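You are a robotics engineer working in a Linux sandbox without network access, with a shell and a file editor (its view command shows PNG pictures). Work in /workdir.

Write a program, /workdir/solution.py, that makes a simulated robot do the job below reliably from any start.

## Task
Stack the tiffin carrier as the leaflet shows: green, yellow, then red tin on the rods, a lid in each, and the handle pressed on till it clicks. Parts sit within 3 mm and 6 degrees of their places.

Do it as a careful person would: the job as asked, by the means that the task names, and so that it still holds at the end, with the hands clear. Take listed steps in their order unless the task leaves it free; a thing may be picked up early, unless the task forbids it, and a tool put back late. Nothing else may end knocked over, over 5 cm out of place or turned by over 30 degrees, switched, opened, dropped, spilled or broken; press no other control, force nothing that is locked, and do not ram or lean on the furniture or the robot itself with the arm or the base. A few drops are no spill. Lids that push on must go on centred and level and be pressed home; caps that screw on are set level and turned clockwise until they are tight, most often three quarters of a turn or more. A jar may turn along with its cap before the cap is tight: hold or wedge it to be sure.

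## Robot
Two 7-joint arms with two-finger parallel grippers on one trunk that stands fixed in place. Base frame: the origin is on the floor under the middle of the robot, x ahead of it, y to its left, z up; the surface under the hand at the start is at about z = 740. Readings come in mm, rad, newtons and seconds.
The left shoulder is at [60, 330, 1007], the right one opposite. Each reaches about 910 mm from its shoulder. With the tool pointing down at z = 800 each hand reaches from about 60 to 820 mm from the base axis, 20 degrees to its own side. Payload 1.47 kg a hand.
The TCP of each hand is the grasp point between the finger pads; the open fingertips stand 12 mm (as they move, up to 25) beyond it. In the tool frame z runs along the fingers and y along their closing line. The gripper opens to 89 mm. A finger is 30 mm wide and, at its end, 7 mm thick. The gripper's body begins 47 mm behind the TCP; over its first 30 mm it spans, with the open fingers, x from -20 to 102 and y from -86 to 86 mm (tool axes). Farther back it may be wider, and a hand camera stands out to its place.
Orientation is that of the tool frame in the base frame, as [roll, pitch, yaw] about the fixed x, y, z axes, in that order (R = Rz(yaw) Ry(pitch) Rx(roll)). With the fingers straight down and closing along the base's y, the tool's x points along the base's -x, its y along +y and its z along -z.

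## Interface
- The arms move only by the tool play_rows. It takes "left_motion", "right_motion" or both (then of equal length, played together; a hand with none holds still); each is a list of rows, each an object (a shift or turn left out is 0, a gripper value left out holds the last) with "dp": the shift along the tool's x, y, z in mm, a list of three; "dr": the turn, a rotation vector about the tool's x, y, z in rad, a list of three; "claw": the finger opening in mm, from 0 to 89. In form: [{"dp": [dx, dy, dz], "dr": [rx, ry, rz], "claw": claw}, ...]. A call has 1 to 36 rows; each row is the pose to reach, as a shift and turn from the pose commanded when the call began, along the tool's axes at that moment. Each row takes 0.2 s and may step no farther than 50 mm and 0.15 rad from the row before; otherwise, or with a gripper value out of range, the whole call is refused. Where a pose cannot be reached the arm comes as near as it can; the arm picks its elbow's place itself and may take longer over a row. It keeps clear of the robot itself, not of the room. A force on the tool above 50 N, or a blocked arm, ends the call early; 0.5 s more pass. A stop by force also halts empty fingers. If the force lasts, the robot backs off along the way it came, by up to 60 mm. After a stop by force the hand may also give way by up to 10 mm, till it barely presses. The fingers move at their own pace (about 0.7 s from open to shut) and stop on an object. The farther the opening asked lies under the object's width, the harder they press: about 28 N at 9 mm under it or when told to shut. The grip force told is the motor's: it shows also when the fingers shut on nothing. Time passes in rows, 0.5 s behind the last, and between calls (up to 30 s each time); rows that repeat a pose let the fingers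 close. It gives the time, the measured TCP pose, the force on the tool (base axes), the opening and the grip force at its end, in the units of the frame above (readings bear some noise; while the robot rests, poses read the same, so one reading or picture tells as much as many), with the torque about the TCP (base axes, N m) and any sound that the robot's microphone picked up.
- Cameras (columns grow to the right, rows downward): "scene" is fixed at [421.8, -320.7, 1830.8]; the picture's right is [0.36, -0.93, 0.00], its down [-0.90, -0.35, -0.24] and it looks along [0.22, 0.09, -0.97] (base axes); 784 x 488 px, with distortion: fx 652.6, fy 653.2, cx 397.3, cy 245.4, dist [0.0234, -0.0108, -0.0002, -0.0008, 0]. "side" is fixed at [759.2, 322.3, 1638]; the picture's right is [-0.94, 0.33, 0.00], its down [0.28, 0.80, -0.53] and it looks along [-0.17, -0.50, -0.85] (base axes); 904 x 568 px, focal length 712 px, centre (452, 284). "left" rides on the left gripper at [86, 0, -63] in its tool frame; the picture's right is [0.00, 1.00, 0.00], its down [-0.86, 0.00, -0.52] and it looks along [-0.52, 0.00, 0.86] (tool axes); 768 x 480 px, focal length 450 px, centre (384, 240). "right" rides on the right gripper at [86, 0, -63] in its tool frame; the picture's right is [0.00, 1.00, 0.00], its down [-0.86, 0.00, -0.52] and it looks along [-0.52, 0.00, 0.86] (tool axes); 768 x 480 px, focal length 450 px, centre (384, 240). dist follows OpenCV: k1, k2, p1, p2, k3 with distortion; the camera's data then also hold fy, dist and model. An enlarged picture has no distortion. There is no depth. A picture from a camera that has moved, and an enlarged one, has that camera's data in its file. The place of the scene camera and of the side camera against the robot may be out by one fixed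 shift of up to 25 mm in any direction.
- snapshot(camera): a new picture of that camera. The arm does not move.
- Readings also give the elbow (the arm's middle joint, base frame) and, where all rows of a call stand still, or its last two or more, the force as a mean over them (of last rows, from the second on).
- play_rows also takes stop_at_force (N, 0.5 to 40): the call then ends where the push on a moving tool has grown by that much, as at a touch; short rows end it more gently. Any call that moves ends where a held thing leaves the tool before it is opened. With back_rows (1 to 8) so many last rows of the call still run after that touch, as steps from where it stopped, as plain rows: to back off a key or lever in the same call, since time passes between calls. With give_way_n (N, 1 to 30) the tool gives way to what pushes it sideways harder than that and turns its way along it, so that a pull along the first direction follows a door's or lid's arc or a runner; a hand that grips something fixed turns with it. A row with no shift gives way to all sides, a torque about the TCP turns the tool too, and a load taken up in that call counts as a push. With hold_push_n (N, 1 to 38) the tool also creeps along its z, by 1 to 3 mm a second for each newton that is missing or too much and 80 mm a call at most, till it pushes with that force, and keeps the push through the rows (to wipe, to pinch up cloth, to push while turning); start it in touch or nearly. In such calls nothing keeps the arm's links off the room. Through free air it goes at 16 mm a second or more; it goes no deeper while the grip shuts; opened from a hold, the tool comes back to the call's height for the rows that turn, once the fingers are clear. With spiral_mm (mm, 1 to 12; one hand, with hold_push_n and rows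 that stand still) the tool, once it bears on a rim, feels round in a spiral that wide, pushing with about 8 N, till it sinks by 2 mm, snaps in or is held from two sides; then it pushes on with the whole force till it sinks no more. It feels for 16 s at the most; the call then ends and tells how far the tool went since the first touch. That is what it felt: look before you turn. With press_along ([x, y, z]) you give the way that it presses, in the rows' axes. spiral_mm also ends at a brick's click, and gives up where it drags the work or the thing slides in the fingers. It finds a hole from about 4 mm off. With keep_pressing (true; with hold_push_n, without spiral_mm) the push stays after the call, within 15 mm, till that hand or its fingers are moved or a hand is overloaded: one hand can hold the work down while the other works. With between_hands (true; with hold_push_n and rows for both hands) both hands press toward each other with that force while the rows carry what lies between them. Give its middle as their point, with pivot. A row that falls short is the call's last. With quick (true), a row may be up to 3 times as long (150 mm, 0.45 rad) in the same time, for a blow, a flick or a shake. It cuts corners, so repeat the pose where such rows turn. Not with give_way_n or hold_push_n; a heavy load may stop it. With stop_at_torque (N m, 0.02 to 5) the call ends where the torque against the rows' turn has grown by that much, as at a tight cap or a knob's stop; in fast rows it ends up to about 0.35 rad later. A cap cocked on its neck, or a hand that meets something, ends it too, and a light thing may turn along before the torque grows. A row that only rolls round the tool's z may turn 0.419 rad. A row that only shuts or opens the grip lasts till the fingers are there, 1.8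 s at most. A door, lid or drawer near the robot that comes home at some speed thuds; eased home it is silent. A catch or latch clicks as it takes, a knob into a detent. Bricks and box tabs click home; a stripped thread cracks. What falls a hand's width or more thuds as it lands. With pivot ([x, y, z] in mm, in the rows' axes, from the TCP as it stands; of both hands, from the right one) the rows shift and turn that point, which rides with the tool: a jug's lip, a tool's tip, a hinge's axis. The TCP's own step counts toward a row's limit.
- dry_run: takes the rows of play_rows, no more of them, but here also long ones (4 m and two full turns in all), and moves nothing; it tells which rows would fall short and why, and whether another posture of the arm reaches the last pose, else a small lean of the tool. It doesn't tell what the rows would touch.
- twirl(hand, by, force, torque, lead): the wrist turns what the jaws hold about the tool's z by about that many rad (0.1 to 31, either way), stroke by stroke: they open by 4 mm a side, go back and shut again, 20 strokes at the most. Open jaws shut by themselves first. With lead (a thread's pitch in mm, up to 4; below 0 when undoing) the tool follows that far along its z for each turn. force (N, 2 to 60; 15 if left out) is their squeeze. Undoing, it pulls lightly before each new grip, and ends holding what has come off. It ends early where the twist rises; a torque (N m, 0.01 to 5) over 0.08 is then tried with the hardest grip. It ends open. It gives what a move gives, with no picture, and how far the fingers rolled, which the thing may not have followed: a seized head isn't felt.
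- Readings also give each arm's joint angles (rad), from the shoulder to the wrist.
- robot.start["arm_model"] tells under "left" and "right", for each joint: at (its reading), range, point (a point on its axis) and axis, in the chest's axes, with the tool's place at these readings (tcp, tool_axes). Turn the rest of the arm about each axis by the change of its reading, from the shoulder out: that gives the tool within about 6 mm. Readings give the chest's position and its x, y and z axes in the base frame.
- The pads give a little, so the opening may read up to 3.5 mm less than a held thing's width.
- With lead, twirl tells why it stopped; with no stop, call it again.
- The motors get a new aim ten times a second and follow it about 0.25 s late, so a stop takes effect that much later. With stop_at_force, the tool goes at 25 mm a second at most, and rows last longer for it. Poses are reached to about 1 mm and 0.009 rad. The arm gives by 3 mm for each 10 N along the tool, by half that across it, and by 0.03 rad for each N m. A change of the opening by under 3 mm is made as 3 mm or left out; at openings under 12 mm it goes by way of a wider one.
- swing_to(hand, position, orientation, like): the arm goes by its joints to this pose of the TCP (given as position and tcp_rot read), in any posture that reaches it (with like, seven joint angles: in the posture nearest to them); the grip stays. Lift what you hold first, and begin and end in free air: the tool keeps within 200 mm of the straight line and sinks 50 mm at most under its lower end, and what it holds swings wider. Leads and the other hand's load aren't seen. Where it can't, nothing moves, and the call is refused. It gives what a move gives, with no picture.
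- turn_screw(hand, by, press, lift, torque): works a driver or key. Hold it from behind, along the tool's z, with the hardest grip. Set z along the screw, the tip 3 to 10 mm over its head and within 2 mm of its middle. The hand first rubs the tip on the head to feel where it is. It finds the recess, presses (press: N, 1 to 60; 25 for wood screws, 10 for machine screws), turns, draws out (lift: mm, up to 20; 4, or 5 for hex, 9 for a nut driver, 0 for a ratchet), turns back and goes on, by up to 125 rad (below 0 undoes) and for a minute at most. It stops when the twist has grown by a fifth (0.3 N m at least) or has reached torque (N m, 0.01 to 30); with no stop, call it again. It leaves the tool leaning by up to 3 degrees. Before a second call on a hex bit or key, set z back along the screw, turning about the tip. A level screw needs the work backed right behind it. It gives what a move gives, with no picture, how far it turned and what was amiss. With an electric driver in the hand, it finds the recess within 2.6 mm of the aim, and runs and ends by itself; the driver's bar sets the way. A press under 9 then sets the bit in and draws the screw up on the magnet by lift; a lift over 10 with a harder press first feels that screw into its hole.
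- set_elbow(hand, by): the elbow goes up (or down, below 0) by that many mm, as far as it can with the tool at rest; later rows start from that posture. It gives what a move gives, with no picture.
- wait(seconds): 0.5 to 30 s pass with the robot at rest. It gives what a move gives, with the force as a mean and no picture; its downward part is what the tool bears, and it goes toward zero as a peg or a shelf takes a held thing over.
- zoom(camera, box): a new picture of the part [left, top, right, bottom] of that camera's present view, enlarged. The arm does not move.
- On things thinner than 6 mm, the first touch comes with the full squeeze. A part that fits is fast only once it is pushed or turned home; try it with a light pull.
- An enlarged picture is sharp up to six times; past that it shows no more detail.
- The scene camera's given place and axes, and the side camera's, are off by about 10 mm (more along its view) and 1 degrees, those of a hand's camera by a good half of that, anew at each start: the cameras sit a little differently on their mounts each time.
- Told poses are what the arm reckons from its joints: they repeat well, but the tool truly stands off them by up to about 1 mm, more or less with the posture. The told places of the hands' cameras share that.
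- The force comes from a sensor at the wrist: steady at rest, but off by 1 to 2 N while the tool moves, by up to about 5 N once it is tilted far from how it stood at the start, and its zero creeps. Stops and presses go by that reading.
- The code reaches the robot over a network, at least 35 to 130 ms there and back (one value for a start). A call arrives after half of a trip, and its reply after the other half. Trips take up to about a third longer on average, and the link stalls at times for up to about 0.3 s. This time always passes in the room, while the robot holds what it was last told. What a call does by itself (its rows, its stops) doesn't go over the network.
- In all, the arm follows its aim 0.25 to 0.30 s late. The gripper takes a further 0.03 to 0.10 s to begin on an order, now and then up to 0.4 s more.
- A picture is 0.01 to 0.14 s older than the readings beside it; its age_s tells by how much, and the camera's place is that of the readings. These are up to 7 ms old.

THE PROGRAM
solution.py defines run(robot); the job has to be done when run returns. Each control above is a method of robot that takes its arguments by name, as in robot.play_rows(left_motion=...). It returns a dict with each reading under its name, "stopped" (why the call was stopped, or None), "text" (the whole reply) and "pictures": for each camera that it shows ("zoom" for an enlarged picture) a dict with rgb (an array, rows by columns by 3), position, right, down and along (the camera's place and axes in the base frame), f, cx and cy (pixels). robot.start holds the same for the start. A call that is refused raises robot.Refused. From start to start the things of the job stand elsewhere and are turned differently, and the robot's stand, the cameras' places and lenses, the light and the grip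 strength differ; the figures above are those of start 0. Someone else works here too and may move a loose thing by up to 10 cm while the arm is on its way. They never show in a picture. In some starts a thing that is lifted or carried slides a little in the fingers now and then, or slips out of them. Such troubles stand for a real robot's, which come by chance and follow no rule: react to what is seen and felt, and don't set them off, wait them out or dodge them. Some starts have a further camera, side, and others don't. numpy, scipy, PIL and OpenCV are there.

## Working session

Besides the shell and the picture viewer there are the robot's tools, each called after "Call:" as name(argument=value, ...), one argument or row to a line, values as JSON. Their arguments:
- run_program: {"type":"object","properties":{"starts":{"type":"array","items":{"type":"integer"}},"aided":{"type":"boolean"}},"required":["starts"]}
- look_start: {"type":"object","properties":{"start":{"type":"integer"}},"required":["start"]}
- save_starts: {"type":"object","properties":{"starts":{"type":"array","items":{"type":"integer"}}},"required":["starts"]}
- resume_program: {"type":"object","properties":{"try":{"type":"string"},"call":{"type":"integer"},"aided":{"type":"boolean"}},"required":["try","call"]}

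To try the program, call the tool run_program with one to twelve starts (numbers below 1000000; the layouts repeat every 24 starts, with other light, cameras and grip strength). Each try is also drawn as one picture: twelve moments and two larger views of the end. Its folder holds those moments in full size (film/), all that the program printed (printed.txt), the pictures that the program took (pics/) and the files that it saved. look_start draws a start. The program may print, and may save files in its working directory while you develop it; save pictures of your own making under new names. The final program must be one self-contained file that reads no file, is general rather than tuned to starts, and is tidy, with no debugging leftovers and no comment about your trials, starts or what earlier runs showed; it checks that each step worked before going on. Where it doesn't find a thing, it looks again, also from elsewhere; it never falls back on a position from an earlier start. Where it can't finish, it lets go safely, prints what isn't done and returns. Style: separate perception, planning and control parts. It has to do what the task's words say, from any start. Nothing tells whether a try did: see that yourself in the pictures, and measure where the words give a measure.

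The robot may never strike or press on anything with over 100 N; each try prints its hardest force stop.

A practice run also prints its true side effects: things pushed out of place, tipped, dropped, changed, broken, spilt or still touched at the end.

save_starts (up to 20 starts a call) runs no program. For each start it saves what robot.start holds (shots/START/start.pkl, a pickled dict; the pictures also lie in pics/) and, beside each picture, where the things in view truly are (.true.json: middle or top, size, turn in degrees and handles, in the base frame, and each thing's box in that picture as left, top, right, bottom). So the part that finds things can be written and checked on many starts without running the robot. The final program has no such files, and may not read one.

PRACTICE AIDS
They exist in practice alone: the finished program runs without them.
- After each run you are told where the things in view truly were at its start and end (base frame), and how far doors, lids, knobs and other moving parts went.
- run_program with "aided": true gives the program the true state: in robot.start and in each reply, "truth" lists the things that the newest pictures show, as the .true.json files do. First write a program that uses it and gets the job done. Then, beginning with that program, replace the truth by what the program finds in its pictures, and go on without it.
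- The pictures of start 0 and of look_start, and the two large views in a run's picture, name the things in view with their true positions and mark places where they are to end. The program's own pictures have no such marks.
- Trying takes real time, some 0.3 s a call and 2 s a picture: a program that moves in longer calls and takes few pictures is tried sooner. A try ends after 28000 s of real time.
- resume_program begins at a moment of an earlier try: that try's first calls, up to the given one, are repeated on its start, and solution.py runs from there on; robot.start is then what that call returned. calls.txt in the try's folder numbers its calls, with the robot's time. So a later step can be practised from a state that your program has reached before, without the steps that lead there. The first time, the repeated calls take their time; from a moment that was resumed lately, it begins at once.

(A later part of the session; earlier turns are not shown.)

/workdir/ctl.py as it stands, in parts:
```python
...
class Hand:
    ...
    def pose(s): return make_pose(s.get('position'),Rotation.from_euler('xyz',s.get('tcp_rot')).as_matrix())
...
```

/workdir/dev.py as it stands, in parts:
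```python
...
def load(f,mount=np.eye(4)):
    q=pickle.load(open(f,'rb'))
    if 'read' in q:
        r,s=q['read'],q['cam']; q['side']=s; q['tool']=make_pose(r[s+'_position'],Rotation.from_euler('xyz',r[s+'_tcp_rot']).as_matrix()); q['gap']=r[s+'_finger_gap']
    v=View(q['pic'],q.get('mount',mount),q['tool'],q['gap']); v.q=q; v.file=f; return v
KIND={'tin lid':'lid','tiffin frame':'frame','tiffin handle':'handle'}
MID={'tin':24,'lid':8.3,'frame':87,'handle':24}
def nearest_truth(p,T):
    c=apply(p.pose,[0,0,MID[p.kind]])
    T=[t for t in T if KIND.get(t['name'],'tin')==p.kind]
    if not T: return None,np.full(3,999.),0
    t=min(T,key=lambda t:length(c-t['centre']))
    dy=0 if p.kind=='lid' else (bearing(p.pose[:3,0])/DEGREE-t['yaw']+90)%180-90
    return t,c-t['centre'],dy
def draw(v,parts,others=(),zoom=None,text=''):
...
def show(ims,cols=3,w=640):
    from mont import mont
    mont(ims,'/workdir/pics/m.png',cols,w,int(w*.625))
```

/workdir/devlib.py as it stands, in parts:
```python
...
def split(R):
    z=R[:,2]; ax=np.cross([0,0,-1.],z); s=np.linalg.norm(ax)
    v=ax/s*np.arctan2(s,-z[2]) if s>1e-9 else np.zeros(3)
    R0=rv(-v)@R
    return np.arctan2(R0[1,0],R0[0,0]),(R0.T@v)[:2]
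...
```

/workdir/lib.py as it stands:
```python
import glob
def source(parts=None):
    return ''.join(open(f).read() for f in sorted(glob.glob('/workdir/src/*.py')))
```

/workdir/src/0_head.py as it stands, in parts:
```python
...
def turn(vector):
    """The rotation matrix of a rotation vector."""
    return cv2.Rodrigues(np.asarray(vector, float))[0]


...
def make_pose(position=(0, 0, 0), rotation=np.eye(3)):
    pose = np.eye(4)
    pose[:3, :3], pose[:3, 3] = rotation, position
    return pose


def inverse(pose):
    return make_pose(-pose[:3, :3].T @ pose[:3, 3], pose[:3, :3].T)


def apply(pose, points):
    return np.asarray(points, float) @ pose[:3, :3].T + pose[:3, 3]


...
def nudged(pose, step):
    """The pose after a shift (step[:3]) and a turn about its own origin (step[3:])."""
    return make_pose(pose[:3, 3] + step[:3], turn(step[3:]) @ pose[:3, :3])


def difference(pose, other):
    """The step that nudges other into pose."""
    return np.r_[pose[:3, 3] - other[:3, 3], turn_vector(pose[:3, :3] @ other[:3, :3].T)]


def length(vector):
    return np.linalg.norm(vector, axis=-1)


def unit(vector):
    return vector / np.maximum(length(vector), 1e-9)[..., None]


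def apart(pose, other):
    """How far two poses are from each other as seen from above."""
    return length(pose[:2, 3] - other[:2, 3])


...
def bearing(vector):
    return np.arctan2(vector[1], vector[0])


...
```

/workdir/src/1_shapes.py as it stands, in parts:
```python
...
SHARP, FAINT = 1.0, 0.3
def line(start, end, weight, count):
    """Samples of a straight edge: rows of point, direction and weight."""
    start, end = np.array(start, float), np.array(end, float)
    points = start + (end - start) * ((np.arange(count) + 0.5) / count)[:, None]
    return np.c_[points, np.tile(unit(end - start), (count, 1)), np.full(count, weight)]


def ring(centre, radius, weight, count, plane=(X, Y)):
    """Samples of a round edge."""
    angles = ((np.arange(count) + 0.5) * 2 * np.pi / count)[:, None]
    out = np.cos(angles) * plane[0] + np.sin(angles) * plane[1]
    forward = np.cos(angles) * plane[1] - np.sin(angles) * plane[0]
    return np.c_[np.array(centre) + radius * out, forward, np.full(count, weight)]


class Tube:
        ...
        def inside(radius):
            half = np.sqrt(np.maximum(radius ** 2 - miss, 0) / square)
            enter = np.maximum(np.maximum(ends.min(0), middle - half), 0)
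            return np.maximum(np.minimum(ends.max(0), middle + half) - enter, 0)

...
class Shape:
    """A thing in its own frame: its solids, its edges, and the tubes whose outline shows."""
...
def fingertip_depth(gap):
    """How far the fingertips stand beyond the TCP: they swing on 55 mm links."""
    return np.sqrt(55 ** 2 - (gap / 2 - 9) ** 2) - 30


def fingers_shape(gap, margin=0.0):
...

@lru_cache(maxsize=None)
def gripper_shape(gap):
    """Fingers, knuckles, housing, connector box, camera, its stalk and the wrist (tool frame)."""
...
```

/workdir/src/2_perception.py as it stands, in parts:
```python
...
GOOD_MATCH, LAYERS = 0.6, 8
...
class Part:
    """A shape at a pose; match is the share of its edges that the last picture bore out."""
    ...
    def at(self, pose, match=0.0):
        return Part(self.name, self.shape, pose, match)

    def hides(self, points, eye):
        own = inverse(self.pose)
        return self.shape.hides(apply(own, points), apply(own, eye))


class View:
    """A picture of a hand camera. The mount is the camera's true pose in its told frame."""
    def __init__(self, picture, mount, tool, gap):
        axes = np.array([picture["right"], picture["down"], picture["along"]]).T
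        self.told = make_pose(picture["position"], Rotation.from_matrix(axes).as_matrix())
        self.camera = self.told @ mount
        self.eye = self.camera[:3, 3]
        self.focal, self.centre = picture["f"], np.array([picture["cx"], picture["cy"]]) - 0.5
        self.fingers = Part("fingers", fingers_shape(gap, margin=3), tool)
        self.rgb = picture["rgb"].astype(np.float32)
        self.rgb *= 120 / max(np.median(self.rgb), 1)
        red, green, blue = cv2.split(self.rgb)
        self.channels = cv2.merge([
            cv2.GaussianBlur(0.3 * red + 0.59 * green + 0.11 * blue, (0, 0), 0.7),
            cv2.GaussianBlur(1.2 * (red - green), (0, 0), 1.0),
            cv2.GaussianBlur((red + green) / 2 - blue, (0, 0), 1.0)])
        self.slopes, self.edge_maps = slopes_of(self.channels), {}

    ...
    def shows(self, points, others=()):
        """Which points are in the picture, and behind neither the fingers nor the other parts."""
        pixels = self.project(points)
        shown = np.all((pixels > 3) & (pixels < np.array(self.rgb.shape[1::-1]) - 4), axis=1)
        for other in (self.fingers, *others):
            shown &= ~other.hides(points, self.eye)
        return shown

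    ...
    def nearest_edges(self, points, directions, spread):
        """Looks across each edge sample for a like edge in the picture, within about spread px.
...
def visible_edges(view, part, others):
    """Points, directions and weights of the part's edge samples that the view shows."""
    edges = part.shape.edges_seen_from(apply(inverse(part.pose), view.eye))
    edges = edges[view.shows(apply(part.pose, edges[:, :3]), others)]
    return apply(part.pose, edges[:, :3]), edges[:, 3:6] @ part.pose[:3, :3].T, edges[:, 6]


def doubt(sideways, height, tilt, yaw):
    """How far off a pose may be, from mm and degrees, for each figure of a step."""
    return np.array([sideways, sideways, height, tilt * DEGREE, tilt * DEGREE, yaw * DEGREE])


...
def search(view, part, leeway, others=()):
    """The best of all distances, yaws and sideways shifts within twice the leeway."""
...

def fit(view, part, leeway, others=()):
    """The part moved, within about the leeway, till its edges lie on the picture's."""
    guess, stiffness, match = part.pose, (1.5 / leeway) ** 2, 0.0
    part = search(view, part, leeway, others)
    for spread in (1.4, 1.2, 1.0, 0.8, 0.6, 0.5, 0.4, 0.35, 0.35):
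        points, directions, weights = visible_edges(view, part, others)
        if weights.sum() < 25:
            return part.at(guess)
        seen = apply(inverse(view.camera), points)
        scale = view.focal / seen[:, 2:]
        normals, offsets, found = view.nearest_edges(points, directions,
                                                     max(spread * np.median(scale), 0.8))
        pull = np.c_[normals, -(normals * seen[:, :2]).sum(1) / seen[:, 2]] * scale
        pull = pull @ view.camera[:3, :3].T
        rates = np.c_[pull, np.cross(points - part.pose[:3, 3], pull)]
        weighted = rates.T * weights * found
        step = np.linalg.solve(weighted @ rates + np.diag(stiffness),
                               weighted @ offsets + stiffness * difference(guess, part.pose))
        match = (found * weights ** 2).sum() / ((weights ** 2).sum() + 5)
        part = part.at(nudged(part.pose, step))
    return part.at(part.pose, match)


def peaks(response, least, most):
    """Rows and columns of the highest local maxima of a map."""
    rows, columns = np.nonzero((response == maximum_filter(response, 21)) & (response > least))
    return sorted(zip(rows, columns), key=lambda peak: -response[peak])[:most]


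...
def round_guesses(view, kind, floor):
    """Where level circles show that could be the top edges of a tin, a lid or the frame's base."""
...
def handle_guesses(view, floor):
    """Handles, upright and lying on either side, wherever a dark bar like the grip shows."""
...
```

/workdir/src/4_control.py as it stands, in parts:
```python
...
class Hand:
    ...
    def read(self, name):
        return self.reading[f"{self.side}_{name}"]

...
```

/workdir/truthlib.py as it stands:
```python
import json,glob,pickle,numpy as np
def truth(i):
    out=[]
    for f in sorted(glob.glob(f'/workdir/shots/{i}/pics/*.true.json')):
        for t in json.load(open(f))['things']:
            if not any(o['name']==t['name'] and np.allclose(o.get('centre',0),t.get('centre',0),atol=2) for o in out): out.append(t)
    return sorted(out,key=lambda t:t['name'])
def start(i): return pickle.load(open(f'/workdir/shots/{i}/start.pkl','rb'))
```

View /workdir/start0/pics/000_scene.png

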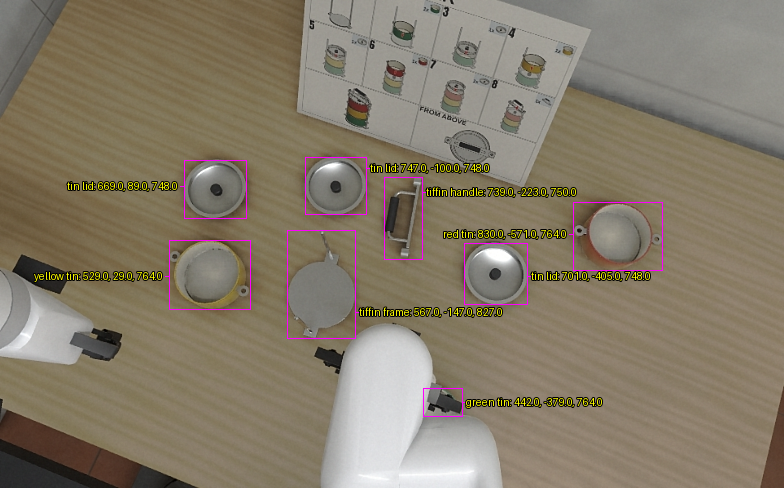

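```bash
cd /workdir && python - <<'E'
import re
s=open('src/1_shapes.py').read()
s=s.replace('''    def hides(self, points, eye):
        rays = unit(eye - points)
        return np.any([solid.hides(points, rays) for solid in self.solids], axis=0)
''','''    def hides(self, points, eye):
        rays, hidden = unit(eye - points), np.zeros(len(points), bool)
        for solid in self.solids:
            hidden |= solid.hides(points, rays)
        return hidden
''')
s=s.replace('''@lru_cache(maxsize=None)
def gripper_shape''','''def finger_edges(gap):
    """The edges of pads, plates and ribs that a hand's own camera sees of its fingers."""
    edges = [((11.6, 0.15, 0.9), (-14.4, 0.15, 0.9), 14), ((-15.2, 0.15, 2), (-15.2, 0.15, 18), 12),
             ((15.6, 2.7, 2.3), (15.6, 6.3, 2.3), 6), ((15.6, 7, 3), (15.6, 7, 11), 10),
             ((7.2, 11, 11), (7.2, 13.5, 11), 5), ((7.2, 14.1, 12), (7.2, 14.1, 28), 12)]
    return Shape([], [line(*(np.array(ends) * [1, side, -1] + [0, side * gap / 2, fingertip_depth(gap)]),
                           SHARP, count) for *ends, count in edges for side in (-1, 1)])


@lru_cache(maxsize=None)
def gripper_shape''')
open('src/1_shapes.py','w').write(s)

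s=open('src/2_perception.py').read()
s=s.replace('''        self.fingers = Part("fingers", fingers_shape(gap, margin=3), tool)
''','''        self.masks = [Part("fingers", fingers_shape(gap, margin=2), tool)]
''')
s=s.replace("for other in (self.fingers, *others):","for other in (*self.masks, *others):")
old=s[s.index('def fit('):s.index('def peaks(')]
new='''def fit(view, part, leeway, others=(), pivot=None):
    """The part moved till its edges lie on the picture's.

    It keeps within about the leeway, which counts along and about the axes of the pivot.
    """
    pivot = make_pose(part.pose[:3, 3]) if pivot is None else pivot
    arm, stiffness = inverse(pivot) @ part.pose, (1.5 / leeway) ** 2
    found = search(view, part, leeway, others)
    step = difference(inverse(pivot) @ found.pose @ inverse(arm), np.eye(4))
    for spread in (1.4, 1.2, 1.0, 0.8, 0.6, 0.5, 0.4, 0.35, 0.35):
        points, directions, weights = visible_edges(view, found, others)
        if weights.sum() < 25:
            return part.at(part.pose)
        seen = apply(inverse(view.camera), points)
        scale = view.focal / seen[:, 2:]
        normals, offsets, trust = view.nearest_edges(points, directions,
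                                                     max(spread * np.median(scale), 0.8))
        pull = np.c_[normals, -(normals * seen[:, :2]).sum(1) / seen[:, 2]] * scale
        pull = pull @ view.camera[:3, :3].T @ pivot[:3, :3]
        rates = np.c_[pull, np.cross(apply(inverse(pivot), points) - step[:3], pull)]
        weighted = rates.T * weights * trust
        step += np.linalg.solve(weighted @ rates + np.diag(stiffness),
                                weighted @ offsets - stiffness * step)
        found = part.at(pivot @ nudged(np.eye(4), step) @ arm,
                        (trust * weights ** 2).sum() / ((weights ** 2).sum() + 5))
    return found


def mount_by_fingers(view, tool, gap):
    """The camera's mount as the fingers in its picture show it, or None if they don't."""
    view.masks = []
    fingers = fit(view, Part("fingers", finger_edges(gap), tool), doubt(6, 14, 0.01, 0.01))
    fingers = fit(view, fingers, doubt(1.5, 4, ROT, ROT))
    if fingers.match > GOOD_MATCH:
        return inverse(view.told) @ tool @ inverse(fingers.pose) @ view.camera
    return None


def mount_by_level(view, tool, part):
    """The camera's mount, turned about the fingertips so that the part in its picture is level."""
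    tips = tool @ make_pose(Z * 15)
    turned = nudged(tips, np.r_[0, 0, 0, np.cross(part.pose[:3, 2], Z)])
    return inverse(view.told) @ turned @ inverse(tips) @ view.camera


'''
s=s.replace(old,new)
open('src/2_perception.py','w').write(s)
E
cat > t_cal.py <<'E'
from dev import *
import dev
M=pickle.load(open('mounts.pkl','rb'))
for d in sorted(glob.glob('runs/013_*')):
    for side in ('left','right'):
        V=[v for v in (load(f) for f in sorted(glob.glob(d+'/*.pkl'))) if v.q['side']==side]
        out=[]
        for v in V[:4]:
            v.masks=[]; T=v.q['tool']
            f=fit(v,Part('f',finger_edges(v.q['gap']),T),doubt(6,14,.01,.01)); f=fit(v,f,doubt(1.5,4,float(sys.argv[1]),float(sys.argv[1])))
            true=v.told@inverse(M[d,side])@inverse(v.told)@T
            tip=make_pose(Z*15)
            e=difference(inverse(true@tip)@f.pose@tip,np.eye(4)); e[3:]/=DEGREE
            out.append(np.r_[e,f.match])
        out=np.array(out); print(d[9:],side[0],len(V),'first',out[0],'mean',out.mean(0),'sd',out.std(0)[:6],out[:,6].min().round(2))
E
OMP_NUM_THREADS=1 python t_cal.py .01; OMP_NUM_THREADS=1 python t_cal.py .5
```

```text
start1 l 3 first [-0.49  1.32  0.3  -0.27 -0.12  0.19  0.91] mean [-0.3   1.34  0.17 -0.28 -0.12  0.19  0.93] sd [0.2  0.08 0.12 0.   0.   0.  ] 0.91
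start1 r 7 first [-0.46 -0.87 -0.07  0.18  0.23 -0.47  0.92] mean [-0.33 -1.09 -0.17  0.18  0.23 -0.48  0.93] sd [0.12 0.16 0.15 0.   0.   0.  ] 0.91
start11 l 2 first [-3.33 -1.93  2.4   0.72 -0.06  0.13  0.53] mean [-0.91 -0.51  0.28  0.72 -0.06  0.13  0.74] sd [2.42 1.42 2.12 0.   0.   0.  ] 0.53
start11 r 8 first [-0.19 -1.13 -0.53 -0.12  0.67 -0.31  0.93] mean [-0.22 -0.98 -0.51 -0.12  0.67 -0.31  0.94] sd [0.03 0.09 0.13 0.   0.   0.  ] 0.93
start14 l 4 first [-0.99 -0.58  0.86  0.04  0.16 -0.19  0.93] mean [-0.78 -0.5   0.26  0.04  0.16 -0.19  0.95] sd [0.13 0.16 0.39 0.   0.   0.  ] 0.93
start14 r 6 first [ 0.62  0.08 -0.2  -0.35 -0.32  0.54  0.9 ] mean [ 0.84  0.08 -0.61 -0.35 -0.32  0.54  0.92] sd [0.14 0.07 0.26 0.   0.   0.  ] 0.9
start16 l 4 first [ 0.92 -1.95 -0.8  -0.28 -0.46 -0.15  0.91] mean [ 0.89 -1.91 -0.79 -0.28 -0.46 -0.15  0.94] sd [0.21 0.14 0.15 0.   0.   0.  ] 0.91
start16 r 6 first [ 0.42 -1.43 -0.48  0.5   0.22 -0.48  0.85] mean [ 0.49 -1.38 -0.4   0.51  0.22 -0.48  0.9 ] sd [0.15 0.12 0.07 0.   0.   0.  ] 0.85
start18 l 4 first [ 0.15 -0.79  0.59  0.65  0.49 -0.19  0.9 ] mean [ 0.09 -0.47  0.22  0.66  0.49 -0.2   0.92] sd [0.14 0.19 0.31 0.   0.   0.  ] 0.9
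start18 r 6 first [-1.44 -0.29  0.19  0.04 -0.05  0.56  0.93] mean [-1.32 -0.49  0.12  0.04 -0.05  0.57  0.92] sd [0.11 0.13 0.14 0.   0.   0.  ] 0.91
start19 l 4 first [-0.07 -0.02  0.12  0.26 -0.33 -0.12  0.93] mean [-0.1  -0.26  0.27  0.26 -0.33 -0.12  0.94] sd [0.11 0.16 0.14 0.   0.   0.  ] 0.92
start19 r 6 first [-0.04 -0.64  0.29  0.59 -0.09  0.03  0.9 ] mean [-0.5  -0.5   0.36  0.6  -0.09  0.03  0.92] sd [0.31 0.22 0.12 0.   0.   0.  ] 0.9
start20 l 4 first [ 0.56  0.56 -0.16 -0.43  0.41  0.    0.9 ] mean [ 0.54  0.46 -0.18 -0.43  0.41  0.01  0.93] sd [0.05 0.11 0.04 0.   0.   0.  ] 0.9
start20 r 6 first [-0.63 -0.36  0.24 -0.28  0.33 -0.09  0.93] mean [-0.64 -0.53  0.43 -0.28  0.33 -0.09  0.94] sd [0.07 0.19 0.12 0.   0.   0.  ] 0.93
start23 l 4 first [0.22 0.4  0.51 0.11 0.37 0.05 0.92] mean [-0.01  0.64  0.27  0.11  0.37  0.04  0.95] sd [0.19 0.22 0.22 0.   0.   0.  ] 0.92
start23 r 6 first [-0.29  0.47 -0.33  0.04  0.2   0.31  0.93] mean [-0.1   0.4  -0.22  0.04  0.2   0.32  0.93] sd [0.14 0.1  0.14 0.   0.   0.  ] 0.9
start3 l 4 first [ 0.67  0.63  1.09 -0.59 -0.29  0.04  0.9 ] mean [ 0.71  0.43  0.85 -0.59 -0.29  0.04  0.93] sd [0.16 0.19 0.26 0.   0.   0.  ] 0.9
start3 r 6 first [ 1.06 -1.04 -1.18 -0.44 -0.43 -0.54  0.91] mean [ 1.07 -0.99 -1.41 -0.44 -0.43 -0.54  0.93] sd [0.07 0.1  0.24 0.   0.   0.  ] 0.91
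start4 l 3 first [ 0.81  1.39  0.21 -0.61  0.47 -0.03  0.92] mean [ 0.67  1.31  0.42 -0.61  0.47 -0.03  0.92] sd [0.1  0.07 0.15 0.   0.   0.  ] 0.9
start4 r 7 first [ 0.83 -0.3  -0.91 -0.07 -0.18 -0.27  0.95] mean [ 0.38 -0.18 -0.4  -0.07 -0.18 -0.27  0.95] sd [0.28 0.1  0.34 0.   0.   0.  ] 0.95
start7 l 4 first [ 0.11  0.2  -0.22 -0.15  0.09 -0.31  0.93] mean [-0.17  0.21 -0.   -0.15  0.09 -0.31  0.94] sd [0.24 0.06 0.24 0.   0.   0.  ] 0.93
start7 r 6 first [ 0.74  1.73 -0.01  0.24  0.23 -0.15  0.95] mean [ 0.68  1.68 -0.28  0.24  0.23 -0.15  0.95] sd [0.05 0.04 0.16 0.   0.   0.  ] 0.92
start8 l 4 first [-5.71  0.99 20.69  0.52  0.78 -0.11  0.28] mean [-2.08  0.53  4.83  0.52  0.78 -0.11  0.76] sd [2.1  0.3  9.16 0.   0.   0.  ] 0.28
start8 r 6 first [-1.89  0.89  0.59 -0.03 -0.28  1.07  0.86] mean [-1.55  0.5   0.33 -0.04 -0.28  1.07  0.9 ] sd [0.22 0.26 0.2  0.   0.   0.  ] 0.86
start1 l 3 first [-0.51  1.31  0.32  0.17 -0.27  0.16  0.93] mean [-0.32  1.34  0.19  0.21 -0.24  0.24  0.94] sd [0.2  0.08 0.11 0.06 0.02 0.07] 0.93
start1 r 7 first [-0.52 -0.83 -0.11 -0.17 -0.03 -0.33  0.93] mean [-0.36 -1.07 -0.18 -0.17  0.09 -0.22  0.94] sd [0.13 0.17 0.14 0.03 0.07 0.07] 0.92
start11 l 2 first [-3.35 -1.91  1.51 -0.78  0.13  0.    0.58] mean [-0.91 -0.5  -0.18 -0.07  0.03  0.13  0.77] sd [2.45 1.41 1.69 0.71 0.11 0.13] 0.58
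start11 r 8 first [-0.26 -1.11 -0.54 -0.29  0.2  -0.22  0.94] mean [-0.26 -0.97 -0.52 -0.28  0.41 -0.22  0.94] sd [0.03 0.09 0.13 0.01 0.12 0.01] 0.94
start14 l 4 first [-1.01 -0.55  0.85  0.13 -0.03 -0.02  0.94] mean [-0.78 -0.49  0.25  0.11  0.08 -0.01  0.95] sd [0.14 0.16 0.39 0.04 0.06 0.02] 0.94
start14 r 6 first [ 0.57 -0.03 -0.32 -0.02 -0.32  0.02  0.95] mean [ 0.8   0.03 -0.64 -0.02 -0.29  0.05  0.95] sd [0.15 0.08 0.21 0.   0.02 0.05] 0.94
start16 l 4 first [ 0.9  -1.96 -0.82 -0.2  -0.7  -0.22  0.92] mean [ 0.88 -1.91 -0.81 -0.15 -0.62 -0.22  0.94] sd [0.21 0.14 0.14 0.05 0.07 0.04] 0.92
start16 r 6 first [ 0.38 -1.32 -0.76 -0.2  -0.01 -0.09  0.94] mean [ 0.48 -1.34 -0.52 -0.11  0.12 -0.11  0.95] sd [0.17 0.12 0.14 0.06 0.07 0.05] 0.94
start18 l 4 first [ 0.1  -0.7   0.36  0.14  0.2   0.14  0.94] mean [ 0.06 -0.44  0.13  0.08  0.32  0.11  0.95] sd [0.13 0.16 0.22 0.04 0.07 0.03] 0.94
start18 r 6 first [-1.44 -0.41  0.16 -0.11 -0.16 -0.03  0.94] mean [-1.31 -0.54  0.1  -0.07 -0.13 -0.08  0.94] sd [0.11 0.1  0.14 0.06 0.03 0.03] 0.93
start19 l 4 first [-0.06 -0.    0.11  0.24 -0.27 -0.03  0.93] mean [-0.1  -0.25  0.27  0.22 -0.29 -0.01  0.94] sd [0.11 0.16 0.14 0.06 0.02 0.02] 0.93
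start19 r 6 first [-0.07 -0.63  0.27 -0.16 -0.19 -0.01  0.94] mean [-0.52 -0.5   0.37 -0.12 -0.13 -0.02  0.95] sd [0.31 0.22 0.14 0.04 0.03 0.01] 0.94
start20 l 4 first [ 0.49  0.52 -0.21  0.06 -0.03 -0.14  0.94] mean [ 0.52  0.44 -0.2  -0.    0.15 -0.11  0.95] sd [0.04 0.11 0.03 0.05 0.11 0.02] 0.94
start20 r 6 first [-0.64 -0.39  0.22 -0.22  0.16 -0.21  0.94] mean [-0.64 -0.54  0.42 -0.16  0.23 -0.14  0.94] sd [0.07 0.19 0.12 0.04 0.04 0.05] 0.92
start23 l 4 first [0.18 0.45 0.48 0.07 0.08 0.3  0.94] mean [-0.03  0.66  0.27  0.05  0.23  0.17  0.95] sd [0.18 0.21 0.21 0.03 0.09 0.08] 0.94
start23 r 6 first [-0.35  0.4  -0.31 -0.   -0.08 -0.03  0.94] mean [-0.14  0.37 -0.2  -0.07 -0.    0.05  0.94] sd [0.15 0.09 0.14 0.05 0.07 0.05] 0.9
start3 l 4 first [ 0.64  0.61  1.07 -0.07 -0.45 -0.03  0.93] mean [ 0.71  0.42  0.84 -0.09 -0.34 -0.    0.95] sd [0.15 0.18 0.25 0.03 0.07 0.02] 0.93
start3 r 6 first [ 1.05 -0.99 -1.16 -0.52 -0.44 -0.31  0.92] mean [ 1.06 -0.96 -1.39 -0.48 -0.43 -0.27  0.94] sd [0.07 0.1  0.24 0.04 0.05 0.06] 0.92
start4 l 3 first [0.75 1.39 0.2  0.02 0.02 0.04 0.94] mean [0.65 1.32 0.43 0.08 0.16 0.08 0.94] sd [0.07 0.07 0.16 0.08 0.1  0.06] 0.92
start4 r 7 first [ 0.83 -0.27 -0.9  -0.2  -0.29 -0.13  0.95] mean [ 0.37 -0.16 -0.4  -0.12 -0.23 -0.12  0.96] sd [0.28 0.09 0.33 0.05 0.04 0.04] 0.95
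start7 l 4 first [ 0.07  0.26 -0.24  0.08 -0.2  -0.02  0.94] mean [-0.18  0.24 -0.02  0.13 -0.04 -0.02  0.95] sd [0.23 0.06 0.25 0.05 0.1  0.03] 0.94
start7 r 6 first [ 0.7   1.72 -0.02 -0.03 -0.1  -0.23  0.94] mean [ 0.66  1.68 -0.29  0.04  0.06 -0.23  0.95] sd [0.03 0.04 0.16 0.04 0.09 0.  ] 0.92
start8 l 4 first [-5.72  1.19 20.49  0.09  0.68  0.18  0.3 ] mean [-2.09  0.56  4.77  0.11  0.58  0.18  0.77] sd [2.1  0.39 9.08 0.03 0.06 0.02] 0.3
start8 r 6 first [-1.95  0.71  0.38  0.13 -0.22  0.23  0.95] mean [-1.59  0.42  0.29  0.06 -0.24  0.26  0.95] sd [0.23 0.21 0.12 0.05 0.02 0.09] 0.93
```

```bash
cd /workdir && cat > t_cal2.py <<'E'
from dev import *
M=pickle.load(open('mounts.pkl','rb'))
ims=[]
for s in (8,11):
    d=f'runs/013_start{s}'; print(difference(M[d,'left'],np.eye(4)))
    v=load(d+'/01_survey.pkl'); v.masks=[]; T=v.q['tool']
    f=Part('f',finger_edges(v.q['gap']),T); ims.append(draw(v,[f]))
    for k in range(3):
        f=fit(v,f,doubt(6,14,.3,.3)); print(s,f.match)
    ims.append(draw(v,[f]))
show(ims,2,640)
# robustness: pretend larger mount errors
rng=np.random.default_rng(0); R=[]
for d in sorted(glob.glob('runs/013_*')):
  for fn in sorted(glob.glob(d+'/*.pkl'))[:4]:
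    v=load(fn); side=v.q['side']; e=np.r_[rng.normal(size=3)*[6,6,12],rng.normal(size=3)*.008]
    v=load(fn,M[d,side]@nudged(np.eye(4),e)); v.masks=[]; f=Part('f',finger_edges(v.q['gap']),v.q['tool']); m=[]; t0=time.time()
    for lw in (doubt(8,16,.01,.01),doubt(3,6,.5,.5),doubt(1,2,.5,.5)):
        f=fit(v,f,lw); m.append(f.match)
    R.append(m)
    if m[-1]<.85: print(fn,v.q['gap'],e[:3],np.array(m))
print(np.mean(R,0),time.time()-t0)
E
OMP_NUM_THREADS=1 python t_cal2.py
```

```text
[-3.31 -6.8  19.81  0.01 -0.01 -0.01]
8 0.29800102591082417
8 0.4885085064743881
8 0.9015071302999725
[ 0.36 -6.92 18.02 -0.   -0.01 -0.  ]
11 0.5145139022849989
11 0.9121469806676842
11 0.9068762788727252
[0.92 0.94 0.94] 0.30865979194641113
```

View /workdir/pics/m.png

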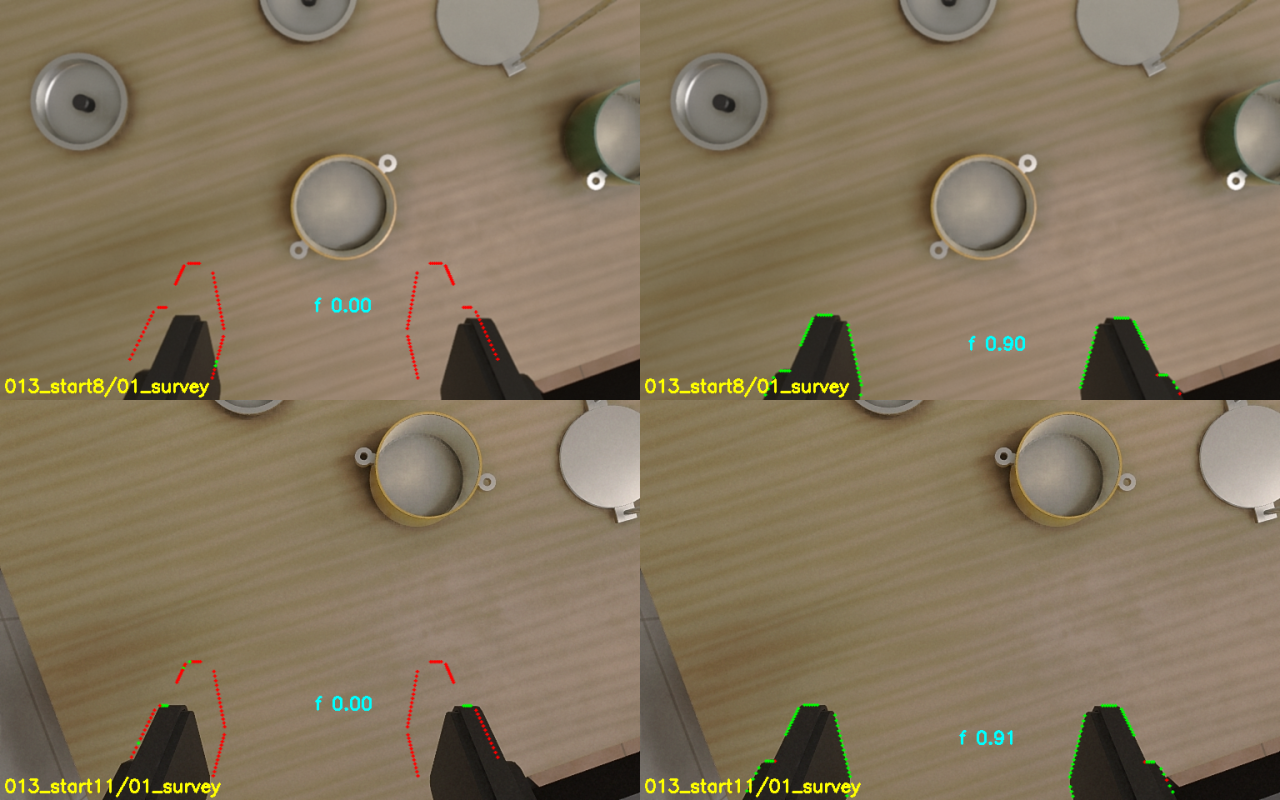

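```bash
cd /workdir && python - <<'E'
s=open('src/2_perception.py').read()
old=s[s.index('def mount_by_fingers('):s.index('def peaks(')]
new='''def measure_mount(view, tool, gap):
    """The camera's mount as the fingers in its picture show it, or None if they don't."""
    view.masks, fingers = [], Part("fingers", finger_edges(gap), tool)
    for sideways, angle in ((8, 0.01), (8, 0.01), (3, 0.4), (1, 0.4)):
        fingers = fit(view, fingers, doubt(sideways, 2 * sideways, angle, angle))
    if fingers.match < 0.8:
        return None
    return inverse(view.told) @ tool @ inverse(fingers.pose) @ view.camera


'''
s=s.replace(old,new)
s=s.rstrip('\n')+'''


def colour_of(view, tin):
    """The colour of a tin's rim and outer wall, against the bare metal of its inside."""
    eye = apply(inverse(tin.pose), view.eye)

    def shade(*rings):
        points = np.vstack([ring(Z * height, radius, 0, 60)[:, :3] for radius, height in rings])
        points = apply(tin.pose, points[~tin.shape.hides(points, eye)])
        colours = np.log(view.colours(points[view.shows(points)]) + 5)
        return np.median(colours - colours[:, 1:2], axis=0) if len(colours) else np.zeros(3)

    red, _, blue = (shade((51, TIN_HEIGHT), (RADIUS, 42), (RADIUS, 26), (RADIUS, 14))
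                    - shade((10, 3), (30, 3)))
    return red, blue


def find_parts(view, floor=TABLE):
    """The parts that stand on this floor, each named by its kind and, if it is a tin, its colour."""
    fits = [fit(view, guess, doubt(2, 4, 1.5, 1)) for kind in ("tin", "lid", "frame")
            for guess in round_guesses(view, kind, floor)]
    fits += [fit(view, guess, doubt(4, 7, 1.5, 4)) for guess in handle_guesses(view, floor)]
    parts = []
    for part in sorted(fits, key=lambda part: -part.match):
        if (part.match > GOOD_MATCH and view.shows(part.points).mean() > 0.6
                and all(apart(part.pose, other.pose) > 50 for other in parts)):
            parts.append(part)
    return parts


'''
open('src/2_perception.py','w').write(s)
E
cat > t_det.py <<'E'
from dev import *
from multiprocessing import Pool
from truthlib import truth
def work(d):
    T=truth(int(d.split('start')[1])%24); M={}; out=[]; vis=[]
    for f in sorted(glob.glob(d+'/*.pkl')):
        v=load(f); side=v.q['side']
        if side not in M: M[side]=measure_mount(v,v.q['tool'],v.q['gap'])
        v=load(f,M[side])
        for p in find_parts(v):
            t,e,dy=nearest_truth(p,T)
            ok=length(e[:2])<15 and abs(dy)<4 and (p.kind!='handle' or abs(np.arccos(p.pose[2,2])/DEGREE-t['tilt'])<20)
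            out.append((f,p.kind,colour_of(v,p) if p.kind=='tin' else 0,ok,p.match,p.pose,e,dy,v.shows(p.points).mean(),t['name'],tuple(t['centre'])))
        for t in T:
            k=KIND.get(t['name'],'tin'); P=make_pose(t['centre'],turn(Z*t['yaw']*DEGREE)@turn(X*t['tilt']*DEGREE))@make_pose(-Z*MID[k])
            vis.append((f,t['name'],tuple(t['centre']),v.shows(apply(P,SHAPES[k].points)).mean()))
    return out,vis
if __name__=='__main__':
    R=Pool(2).map(work,sorted(glob.glob('runs/013_*')))
    pickle.dump(R,open('det.pkl','wb'))
    O=[o for r in R for o in r[0]]; V=[o for r in R for o in r[1]]
    for name in ('green tin','yellow tin','red tin','tin lid','tiffin frame','tiffin handle'):
        b=sorted((round(max([o[4] for o in O if o[0]==f and o[10]==c and o[3]],default=0),2),f[9:-4]) for f,n,c,s in V if n==name and s>.8)
        print(name,len(b),'median',b[len(b)//2][0],[(float(a),c) for a,c in b[:4]])
        E=np.array([np.r_[o[6],o[7],o[5][:2,2]/DEGREE] for o in O if o[3] and o[9]==name]); print('   err mean',E.mean(0),'sd',E.std(0),'max',abs(E).max(0))
        if name.endswith(' tin'): C=np.array([o[2] for o in O if o[3] and o[9]==name]); print('   colour',C.min(0),C.mean(0),C.max(0))
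    for kind in ('tin','lid','frame','handle'):
        b=sorted(((round(o[4],2),o[0][9:-4],round(o[8],1),round(o[5][2,3]),round(length(o[6][:2])),round(o[7])) for o in O if o[1]==kind and not o[3]),reverse=True)
        print('FALSE',kind,len(b),[tuple(float(x) if not isinstance(x,str) else x for x in a) for a in b[:8]])
E
time OMP_NUM_THREADS=1 python t_det.py
```

```text
green tin 36 median 0.9 [(0.76, 'start18/03_red_tin'), (0.77, 'start14/03_red_tin'), (0.78, 'start18/07_tiffin_frame'), (0.78, 'start20/03_red_tin')]
   err mean [ 0.49  0.75 -0.78 -0.06 -0.13 -0.06] sd [1.72 1.14 1.7  0.36 0.25 0.29] max [7.36 5.48 7.32 0.86 0.69 0.86]
   colour [-0.23 -0.33] [-0.11 -0.21] [ 0.02 -0.09]
yellow tin 38 median 0.93 [(0.0, 'start14/01_survey'), (0.0, 'start23/09_tin_lid'), (0.84, 'start19/07_tiffin_frame'), (0.85, 'start11/10_tin_lid')]
   err mean [ 0.51 -0.15 -0.33 -0.   -0.11  0.13] sd [1.37 1.6  1.59 0.43 0.3  0.26] max [4.48 4.63 6.12 1.68 1.08 0.84]
   colour [ 0.11 -0.72] [ 0.13 -0.47] [ 0.22 -0.21]
red tin 27 median 0.92 [(0.81, 'start20/04_tin_lid'), (0.83, 'start1/06_tiffin_frame'), (0.84, 'start4/05_tiffin_frame'), (0.86, 'start1/02_survey')]
   err mean [ 0.57  0.42 -1.07 -0.25 -0.19 -0.02] sd [1.3  1.28 1.56 0.38 0.27 0.28] max [4.11 3.97 6.51 0.79 1.07 0.79]
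   colour [ 0.26 -0.27] [ 0.32 -0.15] [ 0.39 -0.06]
tin lid 82 median 0.9 [(0.84, 'start18/06_tiffin_handle'), (0.85, 'start20/07_tiffin_handle'), (0.86, 'start19/06_tiffin_handle'), (0.86, 'start4/01_survey')]
   err mean [ 0.9   0.19  0.36  0.   -0.07 -0.08] sd [0.99 0.96 0.99 0.   0.3  0.28] max [4.21 2.43 5.35 0.   1.23 0.82]
tiffin frame 18 median 0.85 [(0.82, 'start16/02_survey'), (0.83, 'start11/02_survey'), (0.83, 'start20/01_survey'), (0.83, 'start3/06_tiffin_frame')]
   err mean [ 0.01 -0.   -3.22 -0.02 -0.08 -0.03] sd [1.69 1.45 2.17 0.4  0.41 0.33] max [4.57 3.44 6.72 1.08 1.02 1.06]
tiffin handle 20 median 0.81 [(0.72, 'start20/07_tiffin_handle'), (0.75, 'start18/06_tiffin_handle'), (0.76, 'start14/06_tiffin_handle'), (0.77, 'start14/04_tin_lid')]
   err mean [ 0.45  0.27 -0.75 -0.04  6.07 -6.7 ] sd [ 0.72  0.97  0.76  0.41 37.75 20.2 ] max [ 1.79  2.24  1.75  0.66 56.95 56.88]
FALSE tin 4 [(0.71, 'start14/01_survey', 0.7, 741.0, 2.0, -69.0), (0.64, 'start1/03_red_tin', 0.6, 740.0, 2.0, -88.0), (0.62, 'start14/10_tin_lid', 0.7, 741.0, 2.0, -68.0), (0.62, 'start11/07_tiffin_handle', 0.8, 735.0, 3.0, -63.0)]
FALSE lid 0 []
FALSE frame 0 []
FALSE handle 0 []
real	1m12.008s
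user	2m20.099s
sys	0m2.082s
```

```bash
cd /workdir && cat > t_x.py <<'E'
from dev import *
import dev
R=pickle.load(open('det.pkl','rb')); O=[o for r in R for o in r[0]]
M={}
for f in sorted(glob.glob('runs/013_*/0[12]_survey.pkl')):
    v=load(f); M[f.rsplit('/',1)[0],v.q['side']]=measure_mount(v,v.q['tool'],v.q['gap'])
pickle.dump(M,open('fmounts.pkl','wb'))
def ld(f):
    v=load(f); return load(f,M[f.rsplit('/',1)[0],v.q['side']])
C={}
for o in O:
    if o[1]!='tin': continue
    v=ld(o[0]); tin=Part('tin',SHAPES['tin'],o[5]); eye=apply(inverse(tin.pose),v.eye)
    def shade(*rings):
        points = np.vstack([ring(Z * height, radius, 0, 60)[:, :3] for radius, height in rings])
        points = apply(tin.pose, points[~tin.shape.hides(points, eye)])
        c = np.log(v.colours(points[v.shows(points)]) + 10)
        return (c-c[:,1:2])[:,::2]
    a=shade((51, TIN_HEIGHT), (RADIUS, 42), (RADIUS, 26), (RADIUS, 14))-np.median(shade((10,3),(30,3),(45,3)),0)
    a=a[np.argsort(-length(a))[:len(a)//2]].mean(0)
    C.setdefault(o[9],[]).append([bearing(a)/DEGREE,length(a)])
for k,c in C.items(): c=np.array(c); print(k,c.min(0),c.mean(0),c.max(0),c.std(0))
ims=[]
for o in O:
    if o[1]=='frame' and 'frame' in o[0]:
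        v=ld(o[0]); p=Part('frame',FRAME,o[5]); q=fit(v,p.at(make_pose(np.r_[o[5][:2,3],740],turn(Z*bearing(o[5][:3,0])))),doubt(2,.5,.2,1))
        print(o[0][9:],o[6],o[5][:2,2]/DEGREE,round(o[4],2),nearest_truth(q,v.q['truth'])[1],q.pose[:2,2]/DEGREE,round(q.match,2))
        if len(ims)<3: ims.append(draw(v,[q],zoom=q))
v=ld('runs/013_start23/09_tin_lid.pkl'); ims.append(draw(v,[fit(v,g,doubt(2,4,1.5,1)) for g in round_guesses(v,'tin',TABLE)]))
show(ims,2,768)
E
time OMP_NUM_THREADS=1 python t_x.py
```

```text
yellow tin [-79.08   0.4 ] [-74.3    0.63] [-65.24   0.89] [2.46 0.12]
green tin [-153.71    0.22] [-110.6     0.32] [-82.7    0.42] [18.89  0.05]
red tin [-38.99   0.35] [-25.61   0.5 ] [-13.79   0.72] [5.64 0.1 ]
start1/06_tiffin_frame.pkl [ 0.16  0.66 -5.2 ] [0.5  0.01] 0.86 [ 0.39  0.68 -0.56] [-0.1  -0.11] 0.78
start11/06_tiffin_frame.pkl [-0.91 -0.33 -5.73] [ 0.04 -0.18] 0.88 [-0.01  0.12 -0.8 ] [-0.02 -0.12] 0.77
start14/07_tiffin_frame.pkl [-0.32  0.11 -6.09] [-0.27 -0.28] 0.86 [ 0.68  0.83 -0.64] [-0.19 -0.19] 0.74
start16/07_tiffin_frame.pkl [-0.68 -1.21 -6.33] [ 0.06 -0.13] 0.87 [ 0.32 -0.56 -0.81] [-0.   -0.08] 0.78
start18/07_tiffin_frame.pkl [ 0.69  0.69 -3.66] [-0.27 -0.36] 0.84 [ 1.28  1.19 -0.57] [-0.22 -0.25] 0.81
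start19/07_tiffin_frame.pkl [-0.03  0.22 -4.15] [ 0.06 -0.18] 0.85 [ 0.14  0.4  -0.57] [-0.17 -0.23] 0.79
start20/06_tiffin_frame.pkl [-0.97  0.2  -4.95] [ 0.19 -0.22] 0.85 [-0.23  0.82 -0.65] [ 0.07 -0.16] 0.79
start23/07_tiffin_frame.pkl [ 0.73  0.07 -5.04] [0.34 0.11] 0.84 [ 0.85  0.18 -0.49] [-0.12 -0.02] 0.8
start3/06_tiffin_frame.pkl [ 0.74  2.55 -4.54] [-0.33 -0.1 ] 0.83 [ 0.84  2.15 -0.62] [-0.36 -0.23] 0.78
start4/05_tiffin_frame.pkl [-0.33 -0.39 -6.72] [-0.17 -0.25] 0.89 [ 0.54 -0.06 -0.71] [-0.14 -0.17] 0.74
start7/06_tiffin_frame.pkl [-0.68  1.57 -6.33] [0.53 0.15] 0.85 [-0.36  1.65 -0.46] [-0.13 -0.09] 0.77
start8/07_tiffin_frame.pkl [ 0.91  0.8  -4.76] [-0.38 -0.17] 0.85 [ 1.39  1.18 -0.7 ] [-0.31 -0.1 ] 0.76
real	0m16.352s
user	0m16.112s
sys	0m0.228s
```

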